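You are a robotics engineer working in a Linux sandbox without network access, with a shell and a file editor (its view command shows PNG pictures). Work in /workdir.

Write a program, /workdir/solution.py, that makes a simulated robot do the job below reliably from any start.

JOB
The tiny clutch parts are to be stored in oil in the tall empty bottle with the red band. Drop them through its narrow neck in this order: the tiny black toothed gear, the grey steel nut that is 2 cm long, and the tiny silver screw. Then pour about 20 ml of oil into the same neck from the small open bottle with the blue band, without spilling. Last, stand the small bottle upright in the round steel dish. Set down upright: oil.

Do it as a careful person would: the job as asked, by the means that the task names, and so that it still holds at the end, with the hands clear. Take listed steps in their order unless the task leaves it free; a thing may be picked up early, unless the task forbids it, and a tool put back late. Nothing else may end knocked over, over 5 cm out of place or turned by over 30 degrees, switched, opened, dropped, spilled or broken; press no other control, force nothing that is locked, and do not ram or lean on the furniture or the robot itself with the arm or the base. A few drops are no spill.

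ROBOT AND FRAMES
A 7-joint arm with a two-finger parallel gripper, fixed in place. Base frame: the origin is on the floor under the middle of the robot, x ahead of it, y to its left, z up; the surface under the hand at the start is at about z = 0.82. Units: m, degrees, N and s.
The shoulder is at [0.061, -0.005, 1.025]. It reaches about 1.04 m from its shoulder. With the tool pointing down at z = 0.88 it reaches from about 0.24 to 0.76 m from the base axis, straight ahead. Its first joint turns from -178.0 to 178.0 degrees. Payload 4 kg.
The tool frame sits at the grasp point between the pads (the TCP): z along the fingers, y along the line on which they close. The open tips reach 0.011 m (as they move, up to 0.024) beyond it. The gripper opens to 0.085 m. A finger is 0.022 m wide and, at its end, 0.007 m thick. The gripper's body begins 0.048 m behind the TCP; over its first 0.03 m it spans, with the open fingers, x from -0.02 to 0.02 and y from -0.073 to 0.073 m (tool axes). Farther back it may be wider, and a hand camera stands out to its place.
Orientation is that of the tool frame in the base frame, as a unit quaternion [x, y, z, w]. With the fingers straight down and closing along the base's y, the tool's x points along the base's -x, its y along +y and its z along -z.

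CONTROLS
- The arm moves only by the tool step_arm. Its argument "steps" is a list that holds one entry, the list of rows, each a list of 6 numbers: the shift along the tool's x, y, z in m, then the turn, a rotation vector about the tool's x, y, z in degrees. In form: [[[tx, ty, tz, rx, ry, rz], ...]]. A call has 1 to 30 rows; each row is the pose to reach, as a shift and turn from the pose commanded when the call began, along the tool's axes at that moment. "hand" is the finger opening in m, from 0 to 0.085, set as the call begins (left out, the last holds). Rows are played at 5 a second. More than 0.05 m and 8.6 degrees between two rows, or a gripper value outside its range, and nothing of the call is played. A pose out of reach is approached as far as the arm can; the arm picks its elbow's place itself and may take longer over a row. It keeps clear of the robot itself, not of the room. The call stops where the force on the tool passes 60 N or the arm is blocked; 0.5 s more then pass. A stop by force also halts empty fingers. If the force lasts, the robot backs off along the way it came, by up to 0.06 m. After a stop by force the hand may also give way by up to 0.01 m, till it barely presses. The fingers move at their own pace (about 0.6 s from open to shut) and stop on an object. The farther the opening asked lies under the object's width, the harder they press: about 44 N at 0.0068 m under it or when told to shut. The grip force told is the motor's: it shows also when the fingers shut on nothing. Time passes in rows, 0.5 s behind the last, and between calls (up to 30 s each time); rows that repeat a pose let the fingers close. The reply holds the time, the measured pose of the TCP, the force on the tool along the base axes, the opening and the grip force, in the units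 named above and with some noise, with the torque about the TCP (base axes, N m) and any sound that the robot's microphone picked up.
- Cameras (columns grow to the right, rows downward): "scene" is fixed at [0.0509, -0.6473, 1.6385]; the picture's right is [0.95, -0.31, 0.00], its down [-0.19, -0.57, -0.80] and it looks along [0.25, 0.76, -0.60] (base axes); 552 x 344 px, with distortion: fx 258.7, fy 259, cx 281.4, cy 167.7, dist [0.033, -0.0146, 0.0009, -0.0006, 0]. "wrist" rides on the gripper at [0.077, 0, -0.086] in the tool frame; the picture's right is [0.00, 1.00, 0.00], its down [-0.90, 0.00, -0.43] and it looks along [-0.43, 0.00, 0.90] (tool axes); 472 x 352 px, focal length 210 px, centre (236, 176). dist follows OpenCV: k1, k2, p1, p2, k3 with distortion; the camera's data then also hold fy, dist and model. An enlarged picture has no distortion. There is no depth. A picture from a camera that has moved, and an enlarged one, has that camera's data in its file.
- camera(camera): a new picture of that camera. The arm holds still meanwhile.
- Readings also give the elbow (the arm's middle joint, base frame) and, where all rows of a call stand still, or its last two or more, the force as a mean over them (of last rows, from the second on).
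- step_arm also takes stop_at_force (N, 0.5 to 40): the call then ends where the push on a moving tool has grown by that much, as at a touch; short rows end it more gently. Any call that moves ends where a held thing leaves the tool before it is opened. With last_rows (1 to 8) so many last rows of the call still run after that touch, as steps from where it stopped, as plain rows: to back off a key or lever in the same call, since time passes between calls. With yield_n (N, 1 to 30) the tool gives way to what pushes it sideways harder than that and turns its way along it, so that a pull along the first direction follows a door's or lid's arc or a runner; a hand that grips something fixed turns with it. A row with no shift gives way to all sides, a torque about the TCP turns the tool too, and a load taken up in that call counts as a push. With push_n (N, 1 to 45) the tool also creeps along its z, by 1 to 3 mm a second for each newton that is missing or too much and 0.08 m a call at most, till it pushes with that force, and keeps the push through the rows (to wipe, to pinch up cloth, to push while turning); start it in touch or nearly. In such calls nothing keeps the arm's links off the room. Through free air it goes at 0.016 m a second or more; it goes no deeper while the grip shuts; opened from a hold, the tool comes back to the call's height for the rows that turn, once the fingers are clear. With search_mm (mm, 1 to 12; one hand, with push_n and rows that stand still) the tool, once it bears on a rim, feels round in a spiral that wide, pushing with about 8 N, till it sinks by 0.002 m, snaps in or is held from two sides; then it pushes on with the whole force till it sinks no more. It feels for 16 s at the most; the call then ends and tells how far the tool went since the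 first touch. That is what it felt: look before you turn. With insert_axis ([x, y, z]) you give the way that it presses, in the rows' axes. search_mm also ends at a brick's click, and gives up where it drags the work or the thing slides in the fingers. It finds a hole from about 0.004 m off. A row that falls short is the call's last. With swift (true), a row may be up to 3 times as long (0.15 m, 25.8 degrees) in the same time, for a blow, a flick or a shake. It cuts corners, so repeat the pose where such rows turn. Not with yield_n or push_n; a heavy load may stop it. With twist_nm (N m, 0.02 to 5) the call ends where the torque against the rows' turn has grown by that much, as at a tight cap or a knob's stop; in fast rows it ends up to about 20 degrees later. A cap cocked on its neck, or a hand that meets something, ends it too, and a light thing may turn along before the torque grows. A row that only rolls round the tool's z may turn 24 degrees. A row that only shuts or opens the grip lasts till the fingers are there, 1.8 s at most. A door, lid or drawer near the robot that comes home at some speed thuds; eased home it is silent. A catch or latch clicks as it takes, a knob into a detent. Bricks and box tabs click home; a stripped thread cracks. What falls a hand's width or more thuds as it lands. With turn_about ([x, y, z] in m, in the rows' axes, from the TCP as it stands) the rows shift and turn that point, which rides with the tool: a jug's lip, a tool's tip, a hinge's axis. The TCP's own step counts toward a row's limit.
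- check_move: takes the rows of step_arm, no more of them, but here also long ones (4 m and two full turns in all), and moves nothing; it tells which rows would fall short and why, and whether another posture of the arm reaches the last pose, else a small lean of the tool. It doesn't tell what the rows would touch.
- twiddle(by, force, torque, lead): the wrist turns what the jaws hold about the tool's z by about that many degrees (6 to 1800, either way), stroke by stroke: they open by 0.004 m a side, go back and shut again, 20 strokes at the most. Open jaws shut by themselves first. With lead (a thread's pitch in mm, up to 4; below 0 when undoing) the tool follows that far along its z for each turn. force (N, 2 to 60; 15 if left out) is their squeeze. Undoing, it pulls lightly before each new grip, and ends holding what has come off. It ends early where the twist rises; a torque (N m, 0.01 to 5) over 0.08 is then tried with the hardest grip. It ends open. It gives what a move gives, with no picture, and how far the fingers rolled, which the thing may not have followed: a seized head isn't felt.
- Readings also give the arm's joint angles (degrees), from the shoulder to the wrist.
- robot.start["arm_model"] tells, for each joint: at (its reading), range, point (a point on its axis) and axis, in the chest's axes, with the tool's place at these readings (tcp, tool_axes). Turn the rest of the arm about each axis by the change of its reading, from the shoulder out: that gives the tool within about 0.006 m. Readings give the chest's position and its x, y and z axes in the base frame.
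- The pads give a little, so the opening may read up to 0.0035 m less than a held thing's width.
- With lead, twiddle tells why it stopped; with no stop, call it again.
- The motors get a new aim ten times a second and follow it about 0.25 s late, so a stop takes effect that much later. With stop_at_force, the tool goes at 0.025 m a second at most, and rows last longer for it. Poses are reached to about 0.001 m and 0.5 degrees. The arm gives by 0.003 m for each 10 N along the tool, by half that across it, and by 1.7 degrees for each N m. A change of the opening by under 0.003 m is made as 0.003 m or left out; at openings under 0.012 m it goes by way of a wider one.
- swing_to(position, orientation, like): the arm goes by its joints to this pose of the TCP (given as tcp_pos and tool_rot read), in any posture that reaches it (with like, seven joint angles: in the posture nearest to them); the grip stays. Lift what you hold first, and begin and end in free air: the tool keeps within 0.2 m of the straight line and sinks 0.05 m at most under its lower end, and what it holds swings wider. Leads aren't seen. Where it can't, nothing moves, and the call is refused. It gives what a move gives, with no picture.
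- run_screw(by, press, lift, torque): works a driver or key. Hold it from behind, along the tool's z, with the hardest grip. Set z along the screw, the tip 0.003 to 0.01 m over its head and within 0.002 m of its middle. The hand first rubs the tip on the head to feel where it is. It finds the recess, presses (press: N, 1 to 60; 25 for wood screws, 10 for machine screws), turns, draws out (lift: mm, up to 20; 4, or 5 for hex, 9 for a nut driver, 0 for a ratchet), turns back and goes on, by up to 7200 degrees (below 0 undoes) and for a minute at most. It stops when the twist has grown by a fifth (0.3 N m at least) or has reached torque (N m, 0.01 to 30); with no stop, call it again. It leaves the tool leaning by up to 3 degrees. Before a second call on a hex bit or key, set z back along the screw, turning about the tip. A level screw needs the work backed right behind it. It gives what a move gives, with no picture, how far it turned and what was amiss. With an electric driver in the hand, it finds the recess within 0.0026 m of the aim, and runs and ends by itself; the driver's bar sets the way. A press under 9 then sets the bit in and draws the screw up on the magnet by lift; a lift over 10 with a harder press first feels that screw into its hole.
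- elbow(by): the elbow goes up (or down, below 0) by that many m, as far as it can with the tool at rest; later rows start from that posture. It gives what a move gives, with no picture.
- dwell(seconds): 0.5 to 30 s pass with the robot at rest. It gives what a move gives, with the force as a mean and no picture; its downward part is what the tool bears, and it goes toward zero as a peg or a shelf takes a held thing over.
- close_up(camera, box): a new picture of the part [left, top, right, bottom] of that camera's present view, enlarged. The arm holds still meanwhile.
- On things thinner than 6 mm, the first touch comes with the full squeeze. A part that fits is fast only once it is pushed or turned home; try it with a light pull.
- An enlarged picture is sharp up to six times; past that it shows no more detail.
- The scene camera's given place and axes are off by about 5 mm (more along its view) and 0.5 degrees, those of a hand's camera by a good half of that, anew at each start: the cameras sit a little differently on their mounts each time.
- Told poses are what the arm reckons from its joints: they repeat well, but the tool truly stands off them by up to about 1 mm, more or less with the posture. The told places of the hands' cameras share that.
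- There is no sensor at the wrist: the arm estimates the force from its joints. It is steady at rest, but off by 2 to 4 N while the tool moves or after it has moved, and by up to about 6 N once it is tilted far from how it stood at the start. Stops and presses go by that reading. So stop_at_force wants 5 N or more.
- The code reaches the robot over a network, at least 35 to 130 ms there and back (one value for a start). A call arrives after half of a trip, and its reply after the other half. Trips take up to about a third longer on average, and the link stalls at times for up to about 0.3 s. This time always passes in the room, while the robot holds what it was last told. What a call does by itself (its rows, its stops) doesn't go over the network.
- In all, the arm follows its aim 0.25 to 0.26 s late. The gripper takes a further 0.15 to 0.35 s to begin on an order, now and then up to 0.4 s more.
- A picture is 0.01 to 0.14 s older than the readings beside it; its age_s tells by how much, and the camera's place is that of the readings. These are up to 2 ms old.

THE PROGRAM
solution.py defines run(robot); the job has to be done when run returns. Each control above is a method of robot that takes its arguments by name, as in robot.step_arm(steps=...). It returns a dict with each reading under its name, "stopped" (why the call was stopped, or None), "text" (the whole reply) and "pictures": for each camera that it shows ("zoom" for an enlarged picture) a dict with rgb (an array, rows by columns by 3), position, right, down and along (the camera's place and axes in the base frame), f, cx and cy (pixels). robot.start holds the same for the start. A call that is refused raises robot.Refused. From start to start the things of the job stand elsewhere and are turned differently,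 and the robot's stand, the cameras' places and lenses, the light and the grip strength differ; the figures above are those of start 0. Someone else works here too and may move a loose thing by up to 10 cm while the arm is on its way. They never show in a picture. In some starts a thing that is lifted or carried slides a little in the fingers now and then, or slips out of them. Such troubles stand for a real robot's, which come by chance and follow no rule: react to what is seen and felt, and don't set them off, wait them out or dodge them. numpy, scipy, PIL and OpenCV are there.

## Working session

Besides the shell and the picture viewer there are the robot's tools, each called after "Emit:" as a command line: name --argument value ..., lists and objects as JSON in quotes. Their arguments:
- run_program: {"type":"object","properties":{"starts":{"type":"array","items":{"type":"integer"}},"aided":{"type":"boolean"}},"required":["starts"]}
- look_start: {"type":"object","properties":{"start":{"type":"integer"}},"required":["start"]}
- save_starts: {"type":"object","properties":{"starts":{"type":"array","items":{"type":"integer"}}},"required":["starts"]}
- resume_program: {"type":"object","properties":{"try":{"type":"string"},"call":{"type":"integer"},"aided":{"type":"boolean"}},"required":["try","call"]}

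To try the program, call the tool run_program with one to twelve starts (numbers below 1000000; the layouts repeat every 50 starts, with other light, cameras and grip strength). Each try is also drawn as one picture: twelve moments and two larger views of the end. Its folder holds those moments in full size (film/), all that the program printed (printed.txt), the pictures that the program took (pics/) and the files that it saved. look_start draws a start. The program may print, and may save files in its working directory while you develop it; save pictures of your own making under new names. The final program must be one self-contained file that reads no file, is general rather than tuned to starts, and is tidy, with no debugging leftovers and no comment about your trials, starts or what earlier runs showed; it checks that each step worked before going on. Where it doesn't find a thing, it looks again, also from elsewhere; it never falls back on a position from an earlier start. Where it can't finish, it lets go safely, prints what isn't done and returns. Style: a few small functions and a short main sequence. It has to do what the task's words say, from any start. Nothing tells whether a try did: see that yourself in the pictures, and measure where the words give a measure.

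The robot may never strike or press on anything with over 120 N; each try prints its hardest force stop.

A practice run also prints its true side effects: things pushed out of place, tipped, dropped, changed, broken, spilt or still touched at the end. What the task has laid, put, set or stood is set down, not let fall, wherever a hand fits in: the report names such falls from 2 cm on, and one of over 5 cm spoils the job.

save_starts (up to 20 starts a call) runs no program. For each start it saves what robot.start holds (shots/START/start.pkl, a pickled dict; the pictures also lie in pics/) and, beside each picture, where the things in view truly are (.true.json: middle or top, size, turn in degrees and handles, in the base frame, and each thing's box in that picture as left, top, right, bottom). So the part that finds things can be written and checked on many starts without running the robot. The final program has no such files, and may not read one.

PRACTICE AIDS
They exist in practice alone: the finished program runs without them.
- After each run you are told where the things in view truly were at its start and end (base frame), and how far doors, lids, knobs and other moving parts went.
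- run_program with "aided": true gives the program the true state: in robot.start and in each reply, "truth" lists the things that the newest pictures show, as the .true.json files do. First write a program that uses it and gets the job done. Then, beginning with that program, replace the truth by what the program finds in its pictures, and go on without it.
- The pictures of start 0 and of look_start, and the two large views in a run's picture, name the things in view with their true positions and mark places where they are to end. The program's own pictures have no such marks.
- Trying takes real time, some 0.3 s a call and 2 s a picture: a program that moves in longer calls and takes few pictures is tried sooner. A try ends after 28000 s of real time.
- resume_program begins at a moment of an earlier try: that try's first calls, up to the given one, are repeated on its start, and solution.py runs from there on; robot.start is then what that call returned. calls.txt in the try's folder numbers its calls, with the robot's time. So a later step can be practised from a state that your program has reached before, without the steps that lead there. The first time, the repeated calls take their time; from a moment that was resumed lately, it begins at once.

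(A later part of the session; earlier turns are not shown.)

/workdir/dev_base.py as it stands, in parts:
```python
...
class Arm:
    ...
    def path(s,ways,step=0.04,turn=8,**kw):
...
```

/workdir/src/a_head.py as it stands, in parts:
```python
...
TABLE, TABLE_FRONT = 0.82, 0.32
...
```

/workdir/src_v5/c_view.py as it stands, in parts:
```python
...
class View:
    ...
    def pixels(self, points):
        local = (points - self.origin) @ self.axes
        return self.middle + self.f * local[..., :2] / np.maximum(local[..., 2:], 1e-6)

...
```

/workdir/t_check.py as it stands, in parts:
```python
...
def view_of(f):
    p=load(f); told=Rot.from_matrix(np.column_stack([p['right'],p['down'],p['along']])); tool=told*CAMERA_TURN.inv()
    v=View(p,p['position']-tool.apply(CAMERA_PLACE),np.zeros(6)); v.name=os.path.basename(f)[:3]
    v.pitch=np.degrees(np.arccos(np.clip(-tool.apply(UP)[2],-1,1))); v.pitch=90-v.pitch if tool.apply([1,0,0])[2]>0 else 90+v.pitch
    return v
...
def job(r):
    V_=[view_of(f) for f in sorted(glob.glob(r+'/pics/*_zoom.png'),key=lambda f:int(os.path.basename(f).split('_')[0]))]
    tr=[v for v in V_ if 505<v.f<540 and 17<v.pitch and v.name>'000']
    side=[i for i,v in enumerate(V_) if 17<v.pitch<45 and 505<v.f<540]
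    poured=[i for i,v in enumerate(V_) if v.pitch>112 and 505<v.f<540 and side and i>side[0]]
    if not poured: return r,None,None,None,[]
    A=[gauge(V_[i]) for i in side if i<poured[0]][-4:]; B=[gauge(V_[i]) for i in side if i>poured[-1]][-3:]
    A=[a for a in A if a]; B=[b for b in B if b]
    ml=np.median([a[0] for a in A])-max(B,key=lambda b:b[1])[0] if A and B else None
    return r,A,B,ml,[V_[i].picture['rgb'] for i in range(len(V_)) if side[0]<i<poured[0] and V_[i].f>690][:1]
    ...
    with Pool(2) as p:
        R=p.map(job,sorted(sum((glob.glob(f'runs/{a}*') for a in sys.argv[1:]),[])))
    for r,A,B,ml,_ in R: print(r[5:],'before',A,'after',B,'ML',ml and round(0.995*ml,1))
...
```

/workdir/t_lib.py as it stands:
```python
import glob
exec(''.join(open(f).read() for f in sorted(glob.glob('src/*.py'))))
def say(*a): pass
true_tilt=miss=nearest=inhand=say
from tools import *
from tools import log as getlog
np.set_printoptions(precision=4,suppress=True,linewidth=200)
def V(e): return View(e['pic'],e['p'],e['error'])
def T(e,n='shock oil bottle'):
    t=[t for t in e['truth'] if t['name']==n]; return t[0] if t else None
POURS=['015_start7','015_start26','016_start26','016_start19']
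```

Emit:
run_program --starts '[301,304,307,310,313,316,320,323,326,329,333,337]'

```text
start 301: the program ran to its end; ended at 368 s after 282 calls; force stops 0; side effects: none; picture: runs/053_start301/film.png
truly, at the start (base frame, m): fuel bottle middle [0.443, 0.119, 0.904], turned -106.0 degrees; shock oil bottle middle [0.557, 0.176, 0.864], turned -123.0 degrees; steel parts dish middle [0.594, -0.172, 0.832], turned -23.0 degrees
truly, at the end (base frame, m): fuel bottle middle [0.443, 0.118, 0.904], turned -106.0 degrees; shock oil bottle middle [0.594, -0.17, 0.868], turned -120.0 degrees; steel parts dish middle [0.594, -0.172, 0.832], turned -23.0 degrees; nitro engine middle [0.752, -0.137, 0.865], turned -110.0 degrees; clutch shoe middle [0.717, 0.046, 0.822], turned -51.0 degrees; thrust ring middle [0.742, 0.034, 0.821], turned -90.0 degrees; cup washer middle [0.733, 0.051, 0.821], turned -90.0 degrees; clutch shoe middle [0.719, 0.073, 0.822], turned -54.0 degrees; rear foam wheel middle [0.809, 0.004, 0.85], turned -57.0 degrees; clutch bell middle [0.772, 0.058, 0.833], turned -90.0 degrees; flywheel middle [0.745, 0.097, 0.826], turned -54.0 degrees; rear belt pulley middle [0.817, 0.058, 0.852], turned to 1.9 degrees (shut 0.0, open 360.0); rear left suspension arm middle [0.833, 0.021, 0.839], turned to -0.0 degrees (shut 0.0, open 4.0); battery box lid middle [0.767, 0.161, 0.86], turned -57.0 degrees
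truly, parts that move: front left suspension arm turns from 0 (shut) to 4 (open) degrees: -0 at the start, -0 to -0 on the way, -0 at the end; front belt pulley turns from 0 (shut) to 360 (open) degrees: 1.4 at the start, 1.4 to 1.4 on the way, 1.4 at the end; tank lid turns from 0 (shut) to 85 (open) degrees: -0 at the start, -0 to -0 on the way, -0 at the end; front right suspension arm turns from 0 (shut) to 4 (open) degrees: -0 at the start, -0 to -0 on the way, -0 at the end; rear belt pulley turns from 0 (shut) to 360 (open) degrees: 1.9 at the start, 1.9 to 1.9 on the way, 1.9 at the end; rear left suspension arm turns from 0 (shut) to 4 (open) degrees: -0 at the start, -0 to -0 on the way, -0 at the end; front left steering knuckle turns from -18 (shut) to 18 (open) degrees: -0 at the start, -0 to -0 on the way, -0 at the end; front left tie rod turns from -20 (shut) to 20 (open) degrees: 0 at the start, 0 to 0 on the way, 0 at the end

start 304: the program ran to its end; ended at 382 s after 286 calls; force stops 0; side effects: none; picture: runs/053_start304/film.png
truly, at the start (base frame, m): fuel bottle middle [0.379, 0.013, 0.904], turned 22.0 degrees; shock oil bottle middle [0.455, 0.346, 0.864], turned 51.0 degrees; steel parts dish middle [0.601, -0.233, 0.832], turned -113.0 degrees
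truly, at the end (base frame, m): fuel bottle middle [0.379, 0.013, 0.904], turned 22.0 degrees; shock oil bottle middle [0.6, -0.235, 0.868], turned -14.0 degrees; steel parts dish middle [0.601, -0.233, 0.832], turned -113.0 degrees; nitro engine middle [0.752, -0.137, 0.865], turned -110.0 degrees; clutch shoe middle [0.717, 0.046, 0.822], turned -51.0 degrees; rear foam wheel middle [0.809, 0.004, 0.85], turned -57.0 degrees; clutch shoe middle [0.719, 0.072, 0.822], turned -54.0 degrees; clutch bell middle [0.772, 0.058, 0.833], turned -90.0 degrees; rear left suspension arm middle [0.833, 0.021, 0.839], turned to -0.0 degrees (shut 0.0, open 4.0); flywheel middle [0.745, 0.096, 0.826], turned -54.0 degrees; rear belt pulley middle [0.817, 0.057, 0.852], turned to 1.9 degrees (shut 0.0, open 360.0)
truly, parts that move: front belt pulley turns from 0 (shut) to 360 (open) degrees: 1.4 at the start, 1.4 to 1.4 on the way, 1.4 at the end; front left suspension arm turns from 0 (shut) to 4 (open) degrees: -0 at the start, -0 to -0 on the way, -0 at the end; rear belt pulley turns from 0 (shut) to 360 (open) degrees: 1.9 at the start, 1.9 to 1.9 on the way, 1.9 at the end; front right suspension arm turns from 0 (shut) to 4 (open) degrees: -0 at the start, -0 to -0 on the way, -0 at the end; front right steering knuckle turns from -18 (shut) to 18 (open) degrees: -0 at the start, -0 to -0 on the way, -0 at the end; rear left suspension arm turns from 0 (shut) to 4 (open) degrees: -0 at the start, -0 to -0 on the way, -0 at the end; tank lid turns from 0 (shut) to 85 (open) degrees: -0 at the start, -0 to -0 on the way, -0 at the end

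start 307: the program ran to its end; ended at 358 s after 262 calls; force stops 0; side effects: none; picture: runs/053_start307/film.png
truly, at the start (base frame, m): fuel bottle middle [0.379, -0.131, 0.904], turned 176.0 degrees; shock oil bottle middle [0.466, -0.111, 0.864], turned 80.0 degrees; steel parts dish middle [0.547, -0.218, 0.832], turned 107.0 degrees
truly, at the end (base frame, m): fuel bottle middle [0.379, -0.131, 0.904], turned 176.0 degrees; shock oil bottle middle [0.547, -0.217, 0.868], turned 117.0 degrees; steel parts dish middle [0.547, -0.218, 0.832], turned 107.0 degrees; nitro engine middle [0.702, -0.187, 0.865], turned -110.0 degrees; clutch shoe middle [0.667, -0.004, 0.822], turned -51.0 degrees; thrust ring middle [0.692, -0.016, 0.821], turned -90.0 degrees; cup washer middle [0.683, 0.001, 0.821], turned -90.0 degrees; clutch shoe middle [0.669, 0.022, 0.822], turned -54.0 degrees; rear foam wheel middle [0.759, -0.046, 0.85], turned -57.0 degrees; clutch bell middle [0.722, 0.008, 0.833], turned -90.0 degrees; flywheel middle [0.695, 0.046, 0.826], turned -54.0 degrees; exhaust coupler middle [0.681, 0.083, 0.833], turned -90.0 degrees; rear belt pulley middle [0.767, 0.007, 0.852], turned to 1.9 degrees (shut 0.0, open 360.0); rear left suspension arm middle [0.783, -0.029, 0.839], turned to -0.0 degrees (shut 0.0, open 4.0); exhaust coupler middle [0.667, 0.1, 0.833], turned -90.0 degrees; exhaust coupler middle [0.655, 0.115, 0.833], turned -90.0 degrees
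truly, parts that move: front belt pulley turns from 0 (shut) to 360 (open) degrees: 1.4 at the start, 1.4 to 1.4 on the way, 1.4 at the end; front left suspension arm turns from 0 (shut) to 4 (open) degrees: -0 at the start, -0 to -0 on the way, -0 at the end; rear belt pulley turns from 0 (shut) to 360 (open) degrees: 1.9 at the start, 1.9 to 1.9 on the way, 1.9 at the end; rear left suspension arm turns from 0 (shut) to 4 (open) degrees: -0 at the start, -0 to -0 on the way, -0 at the end; tank lid turns from 0 (shut) to 85 (open) degrees: -0 at the start, -0 to -0 on the way, -0 at the end; front right suspension arm turns from 0 (shut) to 4 (open) degrees: -0 at the start, -0 to -0 on the way, -0 at the end; front left steering knuckle turns from -18 (shut) to 18 (open) degrees: -0 at the start, -0 to -0 on the way, -0 at the end; front left tie rod turns from -20 (shut) to 20 (open) degrees: 0 at the start, 0 to 0 on the way, 0 at the end

start 310: the program ran to its end; ended at 356 s after 254 calls; force stops 0; side effects: none; picture: runs/053_start310/film.png
truly, at the start (base frame, m): fuel bottle middle [0.401, -0.172, 0.904], turned 14.0 degrees; shock oil bottle middle [0.344, 0.355, 0.864], turned -71.0 degrees; steel parts dish middle [0.58, -0.18, 0.832], turned -90.0 degrees
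truly, at the end (base frame, m): fuel bottle middle [0.401, -0.172, 0.904], turned 14.0 degrees; shock oil bottle middle [0.58, -0.179, 0.868], turned -142.0 degrees; steel parts dish middle [0.58, -0.18, 0.832], turned -90.0 degrees; nitro engine middle [0.702, -0.137, 0.865], turned -110.0 degrees; clutch shoe middle [0.667, 0.046, 0.822], turned -51.0 degrees; thrust ring middle [0.692, 0.034, 0.821], turned -90.0 degrees; cup washer middle [0.683, 0.051, 0.821], turned -90.0 degrees; rear foam wheel middle [0.759, 0.004, 0.85], turned -57.0 degrees; clutch shoe middle [0.669, 0.072, 0.822], turned -54.0 degrees; clutch bell middle [0.722, 0.058, 0.833], turned -90.0 degrees; flywheel middle [0.695, 0.096, 0.826], turned -54.0 degrees; exhaust coupler middle [0.681, 0.133, 0.833], turned -90.0 degrees; bench scale tare button middle [0.694, -0.47, 0.839], slid to -0.0 (shut 0.0, open 0.002); bench scale middle [0.78, -0.415, 0.829], turned -90.0 degrees
truly, parts that move: rear belt pulley turns from 0 (shut) to 360 (open) degrees: 1.9 at the start, 1.9 to 1.9 on the way, 1.9 at the end; front belt pulley turns from 0 (shut) to 360 (open) degrees: 1.4 at the start, 1.4 to 1.4 on the way, 1.4 at the end; rear left suspension arm turns from 0 (shut) to 4 (open) degrees: -0 at the start, -0 to -0 on the way, -0 at the end; tank lid turns from 0 (shut) to 85 (open) degrees: -0 at the start, -0 to -0 on the way, -0 at the end; front left suspension arm turns from 0 (shut) to 4 (open) degrees: -0 at the start, -0 to -0 on the way, -0 at the end; front left steering knuckle turns from -18 (shut) to 18 (open) degrees: -0 at the start, -0 to -0 on the way, -0 at the end; front left tie rod turns from -20 (shut) to 20 (open) degrees: 0 at the start, 0 to 0 on the way, 0 at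 the end; front right suspension arm turns from 0 (shut) to 4 (open) degrees: -0 at the start, -0 to -0 on the way, -0 at the end

start 313: the program ran to its end; ended at 398 s after 300 calls; force stops 0; side effects: none; picture: runs/053_start313/film.png
truly, at the start (base frame, m): fuel bottle middle [0.418, -0.019, 0.904], turned 91.0 degrees; shock oil bottle middle [0.521, 0.064, 0.864], turned 102.0 degrees; steel parts dish middle [0.591, -0.271, 0.832], turned -46.0 degrees
truly, at the end (base frame, m): fuel bottle middle [0.418, -0.019, 0.904], turned 91.0 degrees; shock oil bottle middle [0.591, -0.27, 0.868], turned 67.0 degrees; steel parts dish middle [0.591, -0.271, 0.832], turned -46.0 degrees; nitro engine middle [0.752, -0.187, 0.865], turned -110.0 degrees; clutch shoe middle [0.717, -0.004, 0.822], turned -51.0 degrees; thrust ring middle [0.742, -0.016, 0.821], turned -90.0 degrees; cup washer middle [0.733, 0.001, 0.821], turned -90.0 degrees; clutch shoe middle [0.719, 0.022, 0.822], turned -54.0 degrees; rear foam wheel middle [0.809, -0.046, 0.85], turned -57.0 degrees; clutch bell middle [0.772, 0.008, 0.833], turned -90.0 degrees; bench scale tare button middle [0.744, -0.52, 0.839], slid to -0.0 (shut 0.0, open 0.002); rear belt pulley middle [0.817, 0.007, 0.852], turned to 1.9 degrees (shut 0.0, open 360.0); bench scale middle [0.83, -0.465, 0.829], turned -90.0 degrees
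truly, parts that move: front belt pulley turns from 0 (shut) to 360 (open) degrees: 1.4 at the start, 1.4 to 1.4 on the way, 1.4 at the end; front left suspension arm turns from 0 (shut) to 4 (open) degrees: -0 at the start, -0 to -0 on the way, -0 at the end; tank lid turns from 0 (shut) to 85 (open) degrees: -0 at the start, -0 to -0 on the way, -0 at the end; rear belt pulley turns from 0 (shut) to 360 (open) degrees: 1.9 at the start, 1.9 to 1.9 on the way, 1.9 at the end; front left steering knuckle turns from -18 (shut) to 18 (open) degrees: -0 at the start, -0 to -0 on the way, -0 at the end; rear left suspension arm turns from 0 (shut) to 4 (open) degrees: -0 at the start, -0 to -0 on the way, -0 at the end; bench scale tare button slides from 0 (shut) to 2 (open) mm: -0 at the start, -0 to -0 on the way, -0 at the end; front left axle turns from 0 (shut) to 360 (open) degrees: -1 at the start, -1 to -1 on the way, -1 at the end

start 316: the program ran to its end; ended at 382 s after 282 calls; force stops 0; side effects: none; picture: runs/053_start316/film.png
truly, at the start (base frame, m): fuel bottle middle [0.374, 0.027, 0.904], turned 27.0 degrees; shock oil bottle middle [0.434, 0.261, 0.864], turned 89.0 degrees; steel parts dish middle [0.55, -0.272, 0.832], turned 55.0 degrees
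truly, at the end (base frame, m): fuel bottle middle [0.374, 0.027, 0.904], turned 27.0 degrees; shock oil bottle middle [0.551, -0.271, 0.868], turned 23.0 degrees; steel parts dish middle [0.55, -0.272, 0.832], turned 55.0 degrees; nitro engine middle [0.702, -0.087, 0.865], turned -110.0 degrees; bench scale middle [0.78, -0.365, 0.829], turned -90.0 degrees; shop rag middle [0.662, -0.567, 0.823], its own corners [[0.558, -0.469, 0.823], [0.563, -0.666, 0.823], [0.761, -0.662, 0.824], [0.756, -0.465, 0.823]], 100% lying open; rear foam wheel middle [0.759, 0.054, 0.85], turned -57.0 degrees
truly, parts that move: front belt pulley turns from 0 (shut) to 360 (open) degrees: 1.4 at the start, 1.4 to 1.4 on the way, 1.4 at the end; front left suspension arm turns from 0 (shut) to 4 (open) degrees: -0 at the start, -0 to -0 on the way, -0 at the end; rear left suspension arm turns from 0 (shut) to 4 (open) degrees: -0 at the start, -0 to -0 on the way, -0 at the end; tank lid turns from 0 (shut) to 85 (open) degrees: -0 at the start, -0 to -0 on the way, -0 at the end; rear belt pulley turns from 0 (shut) to 360 (open) degrees: 1.9 at the start, 1.9 to 1.9 on the way, 1.9 at the end; front right suspension arm turns from 0 (shut) to 4 (open) degrees: -0 at the start, -0 to -0 on the way, -0 at the end; bench scale tare button slides from 0 (shut) to 2 (open) mm: -0 at the start, -0 to -0 on the way, -0 at the end; front left steering knuckle turns from -18 (shut) to 18 (open) degrees: -0 at the start, -0 to -0 on the way, -0 at the end

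start 320: the program ran to its end; ended at 429 s after 304 calls; force stops 0; side effects: none; picture: runs/053_start320/film.png
truly, at the start (base frame, m): fuel bottle middle [0.409, 0.092, 0.904], turned -46.0 degrees; shock oil bottle middle [0.571, 0.353, 0.864], turned 66.0 degrees; steel parts dish middle [0.592, -0.29, 0.832], turned 36.0 degrees
truly, at the end (base frame, m): fuel bottle middle [0.409, 0.093, 0.904], turned -46.0 degrees; shock oil bottle middle [0.591, -0.288, 0.868], turned -1.0 degrees; steel parts dish middle [0.592, -0.29, 0.832], turned 36.0 degrees; nitro engine middle [0.752, -0.137, 0.865], turned -110.0 degrees; bench scale tare button middle [0.744, -0.47, 0.839], slid to -0.0 (shut 0.0, open 0.002); bench scale middle [0.83, -0.415, 0.829], turned -90.0 degrees
truly, parts that move: front belt pulley turns from 0 (shut) to 360 (open) degrees: 1.4 at the start, 1.4 to 1.4 on the way, 1.4 at the end; front left suspension arm turns from 0 (shut) to 4 (open) degrees: -0 at the start, -0 to -0 on the way, -0 at the end; tank lid turns from 0 (shut) to 85 (open) degrees: -0 at the start, -0 to -0 on the way, -0 at the end; rear belt pulley turns from 0 (shut) to 360 (open) degrees: 1.9 at the start, 1.9 to 1.9 on the way, 1.9 at the end; front right suspension arm turns from 0 (shut) to 4 (open) degrees: -0 at the start, -0 to -0 on the way, -0 at the end; front left steering knuckle turns from -18 (shut) to 18 (open) degrees: -0 at the start, -0 to -0 on the way, -0 at the end; front left tie rod turns from -20 (shut) to 20 (open) degrees: 0 at the start, 0 to 0 on the way, 0 at the end; front right tie rod turns from -20 (shut) to 20 (open) degrees: 0 at the start, 0 to 0 on the way, 0 at the end

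start 323: the program ran to its end; ended at 325 s after 256 calls; force stops 0; side effects: none; picture: runs/053_start323/film.png
truly, at the start (base frame, m): fuel bottle middle [0.317, 0.024, 0.904], turned -16.0 degrees; shock oil bottle middle [0.516, 0.248, 0.864], turned 165.0 degrees; steel parts dish middle [0.566, -0.208, 0.832], turned -75.0 degrees; front foam wheel middle [0.616, 0.173, 0.85], turned -57.0 degrees
truly, at the end (base frame, m): fuel bottle middle [0.318, 0.022, 0.904], turned -16.0 degrees; shock oil bottle middle [0.566, -0.207, 0.868], turned 116.0 degrees; steel parts dish middle [0.566, -0.208, 0.832], turned -75.0 degrees; nitro engine middle [0.702, -0.187, 0.865], turned -110.0 degrees; clutch shoe middle [0.667, -0.004, 0.822], turned -51.0 degrees; thrust ring middle [0.692, -0.016, 0.821], turned -90.0 degrees; cup washer middle [0.683, 0.001, 0.821], turned -90.0 degrees; clutch shoe middle [0.669, 0.022, 0.822], turned -54.0 degrees; rear foam wheel middle [0.759, -0.046, 0.85], turned -57.0 degrees; clutch bell middle [0.722, 0.008, 0.833], turned -90.0 degrees; flywheel middle [0.695, 0.046, 0.826], turned -54.0 degrees; exhaust coupler middle [0.681, 0.083, 0.833], turned -90.0 degrees; rear left suspension arm middle [0.783, -0.029, 0.839], turned to -0.0 degrees (shut 0.0, open 4.0); exhaust coupler middle [0.667, 0.1, 0.833], turned -90.0 degrees; exhaust coupler middle [0.655, 0.115, 0.833], turned -90.0 degrees; battery box lid middle [0.717, 0.11, 0.86], turned -57.0 degrees
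truly, parts that move: front belt pulley turns from 0 (shut) to 360 (open) degrees: 1.4 at the start, 1.4 to 1.4 on the way, 1.4 at the end; front left suspension arm turns from 0 (shut) to 4 (open) degrees: -0 at the start, -0 to -0 on the way, -0 at the end; tank lid turns from 0 (shut) to 85 (open) degrees: -0 at the start, -0 to -0 on the way, -0 at the end; rear belt pulley turns from 0 (shut) to 360 (open) degrees: 1.9 at the start, 1.9 to 1.9 on the way, 1.9 at the end; front left steering knuckle turns from -18 (shut) to 18 (open) degrees: -0 at the start, -0 to -0 on the way, -0 at the end; front left tie rod turns from -20 (shut) to 20 (open) degrees: 0 at the start, 0 to 0 on the way, 0 at the end; front right suspension arm turns from 0 (shut) to 4 (open) degrees: -0 at the start, -0 to -0 on the way, -0 at the end; front right tie rod turns from -20 (shut) to 20 (open) degrees: 0 at the start, 0 to 0 on the way, 0 at the end

start 326: the program ran to its end; ended at 379 s after 277 calls; force stops 0; side effects: none; picture: runs/053_start326/film.png
truly, at the start (base frame, m): fuel bottle middle [0.426, -0.04, 0.904], turned 96.0 degrees; shock oil bottle middle [0.259, 0.1, 0.864], turned -99.0 degrees; steel parts dish middle [0.504, -0.242, 0.832], turned -80.0 degrees
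truly, at the end (base frame, m): fuel bottle middle [0.426, -0.04, 0.904], turned 96.0 degrees; shock oil bottle middle [0.505, -0.241, 0.868], turned -16.0 degrees; steel parts dish middle [0.504, -0.242, 0.832], turned -80.0 degrees; nitro engine middle [0.652, -0.137, 0.865], turned -110.0 degrees; clutch shoe middle [0.617, 0.046, 0.822], turned -51.0 degrees; thrust ring middle [0.642, 0.034, 0.821], turned -90.0 degrees; cup washer middle [0.633, 0.051, 0.821], turned -90.0 degrees; rear foam wheel middle [0.709, 0.004, 0.85], turned -57.0 degrees; clutch shoe middle [0.619, 0.072, 0.822], turned -54.0 degrees; clutch bell middle [0.672, 0.058, 0.833], turned -90.0 degrees; bench scale middle [0.73, -0.415, 0.829], turned -90.0 degrees; rear left suspension arm middle [0.733, 0.021, 0.839], turned to -0.0 degrees (shut 0.0, open 4.0); flywheel middle [0.645, 0.096, 0.826], turned -54.0 degrees; rear belt pulley middle [0.717, 0.057, 0.852], turned to 1.9 degrees (shut 0.0, open 360.0); exhaust coupler middle [0.631, 0.133, 0.833], turned -90.0 degrees
truly, parts that move: front belt pulley turns from 0 (shut) to 360 (open) degrees: 1.4 at the start, 1.4 to 1.4 on the way, 1.4 at the end; front left suspension arm turns from 0 (shut) to 4 (open) degrees: -0 at the start, -0 to -0 on the way, -0 at the end; rear belt pulley turns from 0 (shut) to 360 (open) degrees: 1.9 at the start, 1.9 to 1.9 on the way, 1.9 at the end; rear left suspension arm turns from 0 (shut) to 4 (open) degrees: -0 at the start, -0 to -0 on the way, -0 at the end; tank lid turns from 0 (shut) to 85 (open) degrees: -0 at the start, -0 to -0 on the way, -0 at the end; brake lever turns from 0 (shut) to 25 (open) degrees: -0 at the start, -0 to -0 on the way, -0 at the end; front right suspension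 arm turns from 0 (shut) to 4 (open) degrees: -0 at the start, -0 to -0 on the way, -0 at the end; front left steering knuckle turns from -18 (shut) to 18 (open) degrees: -0 at the start, -0 to -0 on the way, -0 at the end

start 329: the program ran to its end; ended at 378 s after 285 calls; force stops 0; side effects: none; picture: runs/053_start329/film.png
truly, at the start (base frame, m): fuel bottle middle [0.377, 0.039, 0.904], turned -151.0 degrees; shock oil bottle middle [0.4, 0.234, 0.864], turned 163.0 degrees; steel parts dish middle [0.549, -0.208, 0.832], turned 102.0 degrees
truly, at the end (base frame, m): fuel bottle middle [0.377, 0.039, 0.904], turned -151.0 degrees; shock oil bottle middle [0.549, -0.206, 0.868], turned 112.0 degrees; steel parts dish middle [0.549, -0.208, 0.832], turned 102.0 degrees; nitro engine middle [0.702, -0.187, 0.865], turned -110.0 degrees; clutch shoe middle [0.667, -0.004, 0.822], turned -51.0 degrees; thrust ring middle [0.692, -0.016, 0.821], turned -90.0 degrees; cup washer middle [0.683, 0.001, 0.821], turned -90.0 degrees; clutch shoe middle [0.669, 0.022, 0.822], turned -54.0 degrees; rear foam wheel middle [0.759, -0.046, 0.85], turned -57.0 degrees; clutch bell middle [0.722, 0.008, 0.833], turned -90.0 degrees; flywheel middle [0.695, 0.046, 0.826], turned -54.0 degrees; exhaust coupler middle [0.681, 0.083, 0.833], turned -90.0 degrees; exhaust coupler middle [0.667, 0.1, 0.833], turned -90.0 degrees; exhaust coupler middle [0.655, 0.115, 0.833], turned -90.0 degrees; front foam wheel middle [0.616, 0.173, 0.85], turned -57.0 degrees
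truly, parts that move: front left suspension arm turns from 0 (shut) to 4 (open) degrees: -0 at the start, -0 to -0 on the way, -0 at the end; tank lid turns from 0 (shut) to 85 (open) degrees: -0 at the start, -0 to -0 on the way, -0 at the end; rear belt pulley turns from 0 (shut) to 360 (open) degrees: 1.9 at the start, 1.9 to 1.9 on the way, 1.9 at the end; front right suspension arm turns from 0 (shut) to 4 (open) degrees: -0 at the start, -0 to -0 on the way, -0 at the end; front belt pulley turns from 0 (shut) to 360 (open) degrees: 1.4 at the start, 1.4 to 1.4 on the way, 1.4 at the end; rear left suspension arm turns from 0 (shut) to 4 (open) degrees: -0 at the start, -0 to -0 on the way, -0 at the end; front left steering knuckle turns from -18 (shut) to 18 (open) degrees: -0 at the start, -0 to -0 on the way, -0 at the end; front left tie rod turns from -20 (shut) to 20 (open) degrees: 0 at the start, 0 to 0 on the way, 0 at the end

start 333: the program ran to its end; ended at 386 s after 290 calls; force stops 0; side effects: none; picture: runs/053_start333/film.png
truly, at the start (base frame, m): fuel bottle middle [0.423, 0.198, 0.904], turned 86.0 degrees; shock oil bottle middle [0.298, 0.285, 0.864], turned 155.0 degrees; steel parts dish middle [0.554, -0.146, 0.832], turned 100.0 degrees
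truly, at the end (base frame, m): fuel bottle middle [0.423, 0.198, 0.904], turned 86.0 degrees; shock oil bottle middle [0.554, -0.146, 0.868], turned 92.0 degrees; steel parts dish middle [0.554, -0.146, 0.832], turned 100.0 degrees; nitro engine middle [0.702, -0.087, 0.865], turned -110.0 degrees; clutch shoe middle [0.667, 0.096, 0.822], turned -51.0 degrees; thrust ring middle [0.692, 0.084, 0.821], turned -90.0 degrees; cup washer middle [0.683, 0.101, 0.821], turned -90.0 degrees; clutch shoe middle [0.669, 0.122, 0.822], turned -54.0 degrees; rear foam wheel middle [0.759, 0.054, 0.85], turned -57.0 degrees; clutch bell middle [0.722, 0.108, 0.833], turned -90.0 degrees; flywheel middle [0.695, 0.146, 0.826], turned -54.0 degrees; rear left suspension arm middle [0.783, 0.071, 0.839], turned to -0.0 degrees (shut 0.0, open 4.0); rear belt pulley middle [0.767, 0.107, 0.852], turned to 1.9 degrees (shut 0.0, open 360.0); exhaust coupler middle [0.668, 0.2, 0.833], turned -90.0 degrees; exhaust coupler middle [0.655, 0.215, 0.833], turned -90.0 degrees; bench scale middle [0.78, -0.365, 0.829], turned -90.0 degrees
truly, parts that move: rear belt pulley turns from 0 (shut) to 360 (open) degrees: 1.9 at the start, 1.9 to 1.9 on the way, 1.9 at the end; rear left suspension arm turns from 0 (shut) to 4 (open) degrees: -0 at the start, -0 to -0 on the way, -0 at the end; brake lever turns from 0 (shut) to 25 (open) degrees: -0 at the start, -0 to -0 on the way, -0 at the end; front left suspension arm turns from 0 (shut) to 4 (open) degrees: -0 at the start, -0 to -0 on the way, -0 at the end; front belt pulley turns from 0 (shut) to 360 (open) degrees: 1.4 at the start, 1.4 to 1.4 on the way, 1.4 at the end; tank lid turns from 0 (shut) to 85 (open) degrees: -0 at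 the start, -0 to -0 on the way, -0 at the end; front right suspension arm turns from 0 (shut) to 4 (open) degrees: -0 at the start, -0 to -0 on the way, -0 at the end; bench scale tare button slides from 0 (shut) to 2 (open) mm: -0 at the start, -0 to -0 on the way, -0 at the end

start 337: the program ran to its end; ended at 424 s after 310 calls; force stops 0; side effects: none; picture: runs/053_start337/film.png
truly, at the start (base frame, m): fuel bottle middle [0.483, 0.035, 0.904], turned -15.0 degrees; shock oil bottle middle [0.504, 0.424, 0.864], turned -12.0 degrees; steel parts dish middle [0.617, -0.39, 0.832], turned 37.0 degrees
truly, at the end (base frame, m): fuel bottle middle [0.483, 0.035, 0.904], turned -15.0 degrees; shock oil bottle middle [0.618, -0.388, 0.868], turned -95.0 degrees; steel parts dish middle [0.617, -0.39, 0.832], turned 37.0 degrees; bench scale tare button middle [0.744, -0.47, 0.839], slid to -0.0 (shut 0.0, open 0.002); nitro engine middle [0.752, -0.137, 0.865], turned -110.0 degrees; bench scale middle [0.83, -0.415, 0.829], turned -90.0 degrees; shop rag middle [0.713, -0.617, 0.823], its own corners [[0.608, -0.519, 0.823], [0.613, -0.716, 0.823], [0.811, -0.712, 0.824], [0.807, -0.515, 0.823]], 100% lying open
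truly, parts that move: front belt pulley turns from 0 (shut) to 360 (open) degrees: 1.4 at the start, 1.4 to 1.4 on the way, 1.4 at the end; front left suspension arm turns from 0 (shut) to 4 (open) degrees: -0 at the start, -0 to -0 on the way, -0 at the end; rear belt pulley turns from 0 (shut) to 360 (open) degrees: 1.9 at the start, 1.9 to 1.9 on the way, 1.9 at the end; tank lid turns from 0 (shut) to 85 (open) degrees: -0 at the start, -0 to -0 on the way, -0 at the end; rear left suspension arm turns from 0 (shut) to 4 (open) degrees: -0 at the start, -0 to -0 on the way, -0 at the end; front right suspension arm turns from 0 (shut) to 4 (open) degrees: -0 at the start, -0 to -0 on the way, -0 at the end; front left steering knuckle turns from -18 (shut) to 18 (open) degrees: -0 at the start, -0 to -0 on the way, -0 at the end; front left tie rod turns from -20 (shut) to 20 (open) degrees: 0 at the start, 0 to 0 on the way, 0 at the end
```

```bash
cd /workdir; cat > t_judge.py <<'E'
"""Montage of the tall bottle's floor seen through the neck, from a try's pics/ alone."""
from t_check import *
rows=[]
for r in sorted(sum((glob.glob(f'runs/{a}*') for a in sys.argv[1:]),[])):
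    V_=[view_of(f) for f in sorted(glob.glob(r+'/pics/*_zoom.png'),key=lambda f:int(os.path.basename(f).split('_')[0]))]
    F=[v for v in V_ if 815<v.f<860]
    print(r[5:],[v.name for v in F],repr(open(r+'/printed.txt').read()[:200]))
    ims=[]
    for v in F[-3:]:
        c=v.pixels(np.r_[v.origin[:2],TABLE]).round().astype(int); im=np.pad(v.picture['rgb'],((130,130),(130,130),(0,0)))
        im=np.ascontiguousarray(im[c[1]:c[1]+260,c[0]:c[0]+260]); cv2.putText(im,r.split('start')[1]+' #'+v.name,(4,16),0,0.55,(255,255,0),2); ims.append(im)
    rows.append(np.hstack(ims+[np.zeros((260,260,3),np.uint8)]*(3-len(ims))))
if len(rows)%2: rows.append(0*rows[0])
from PIL import Image
Image.fromarray(np.vstack([np.hstack(rows[i:i+2]) for i in range(0,len(rows),2)])).save('m.png')
E
python t_judge.py 053; python t_check.py 053 | awk '{print $1, $(NF-2), $(NF-1), $NF}'
```

```text
053_start301 ['027', '120', '155', '193'] ''
053_start304 ['027', '130', '167', '198'] ''
053_start307 ['027', '098', '132', '171'] ''
053_start310 ['027', '100', '134', '169'] ''
053_start313 ['027', '137', '176', '212'] ''
053_start316 ['027', '111', '146', '182'] ''
053_start320 ['027', '143', '175', '213'] ''
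053_start323 ['026', '090', '127', '164'] ''
053_start326 ['027', '092', '128', '183'] ''
053_start329 ['027', '092', '126', '189'] ''
053_start333 ['034', '132', '166', '202'] ''
053_start337 ['027', '150', '184', '221'] ''
053_start301 0.045)] ML 20.2
053_start304 0.047)] ML 22.1
053_start307 0.047)] ML 19.5
053_start310 0.051)] ML 19.2
053_start313 0.051)] ML 18.1
053_start316 0.048)] ML 21.0
053_start320 0.05)] ML 18.9
053_start323 0.047)] ML 19.8
053_start326 0.046)] ML 21.0
053_start329 0.048)] ML 18.4
053_start333 0.045)] ML 18.9
053_start337 0.052)] ML 18.9
mean 19.671979166666663 sd 1.1636357912913755
```

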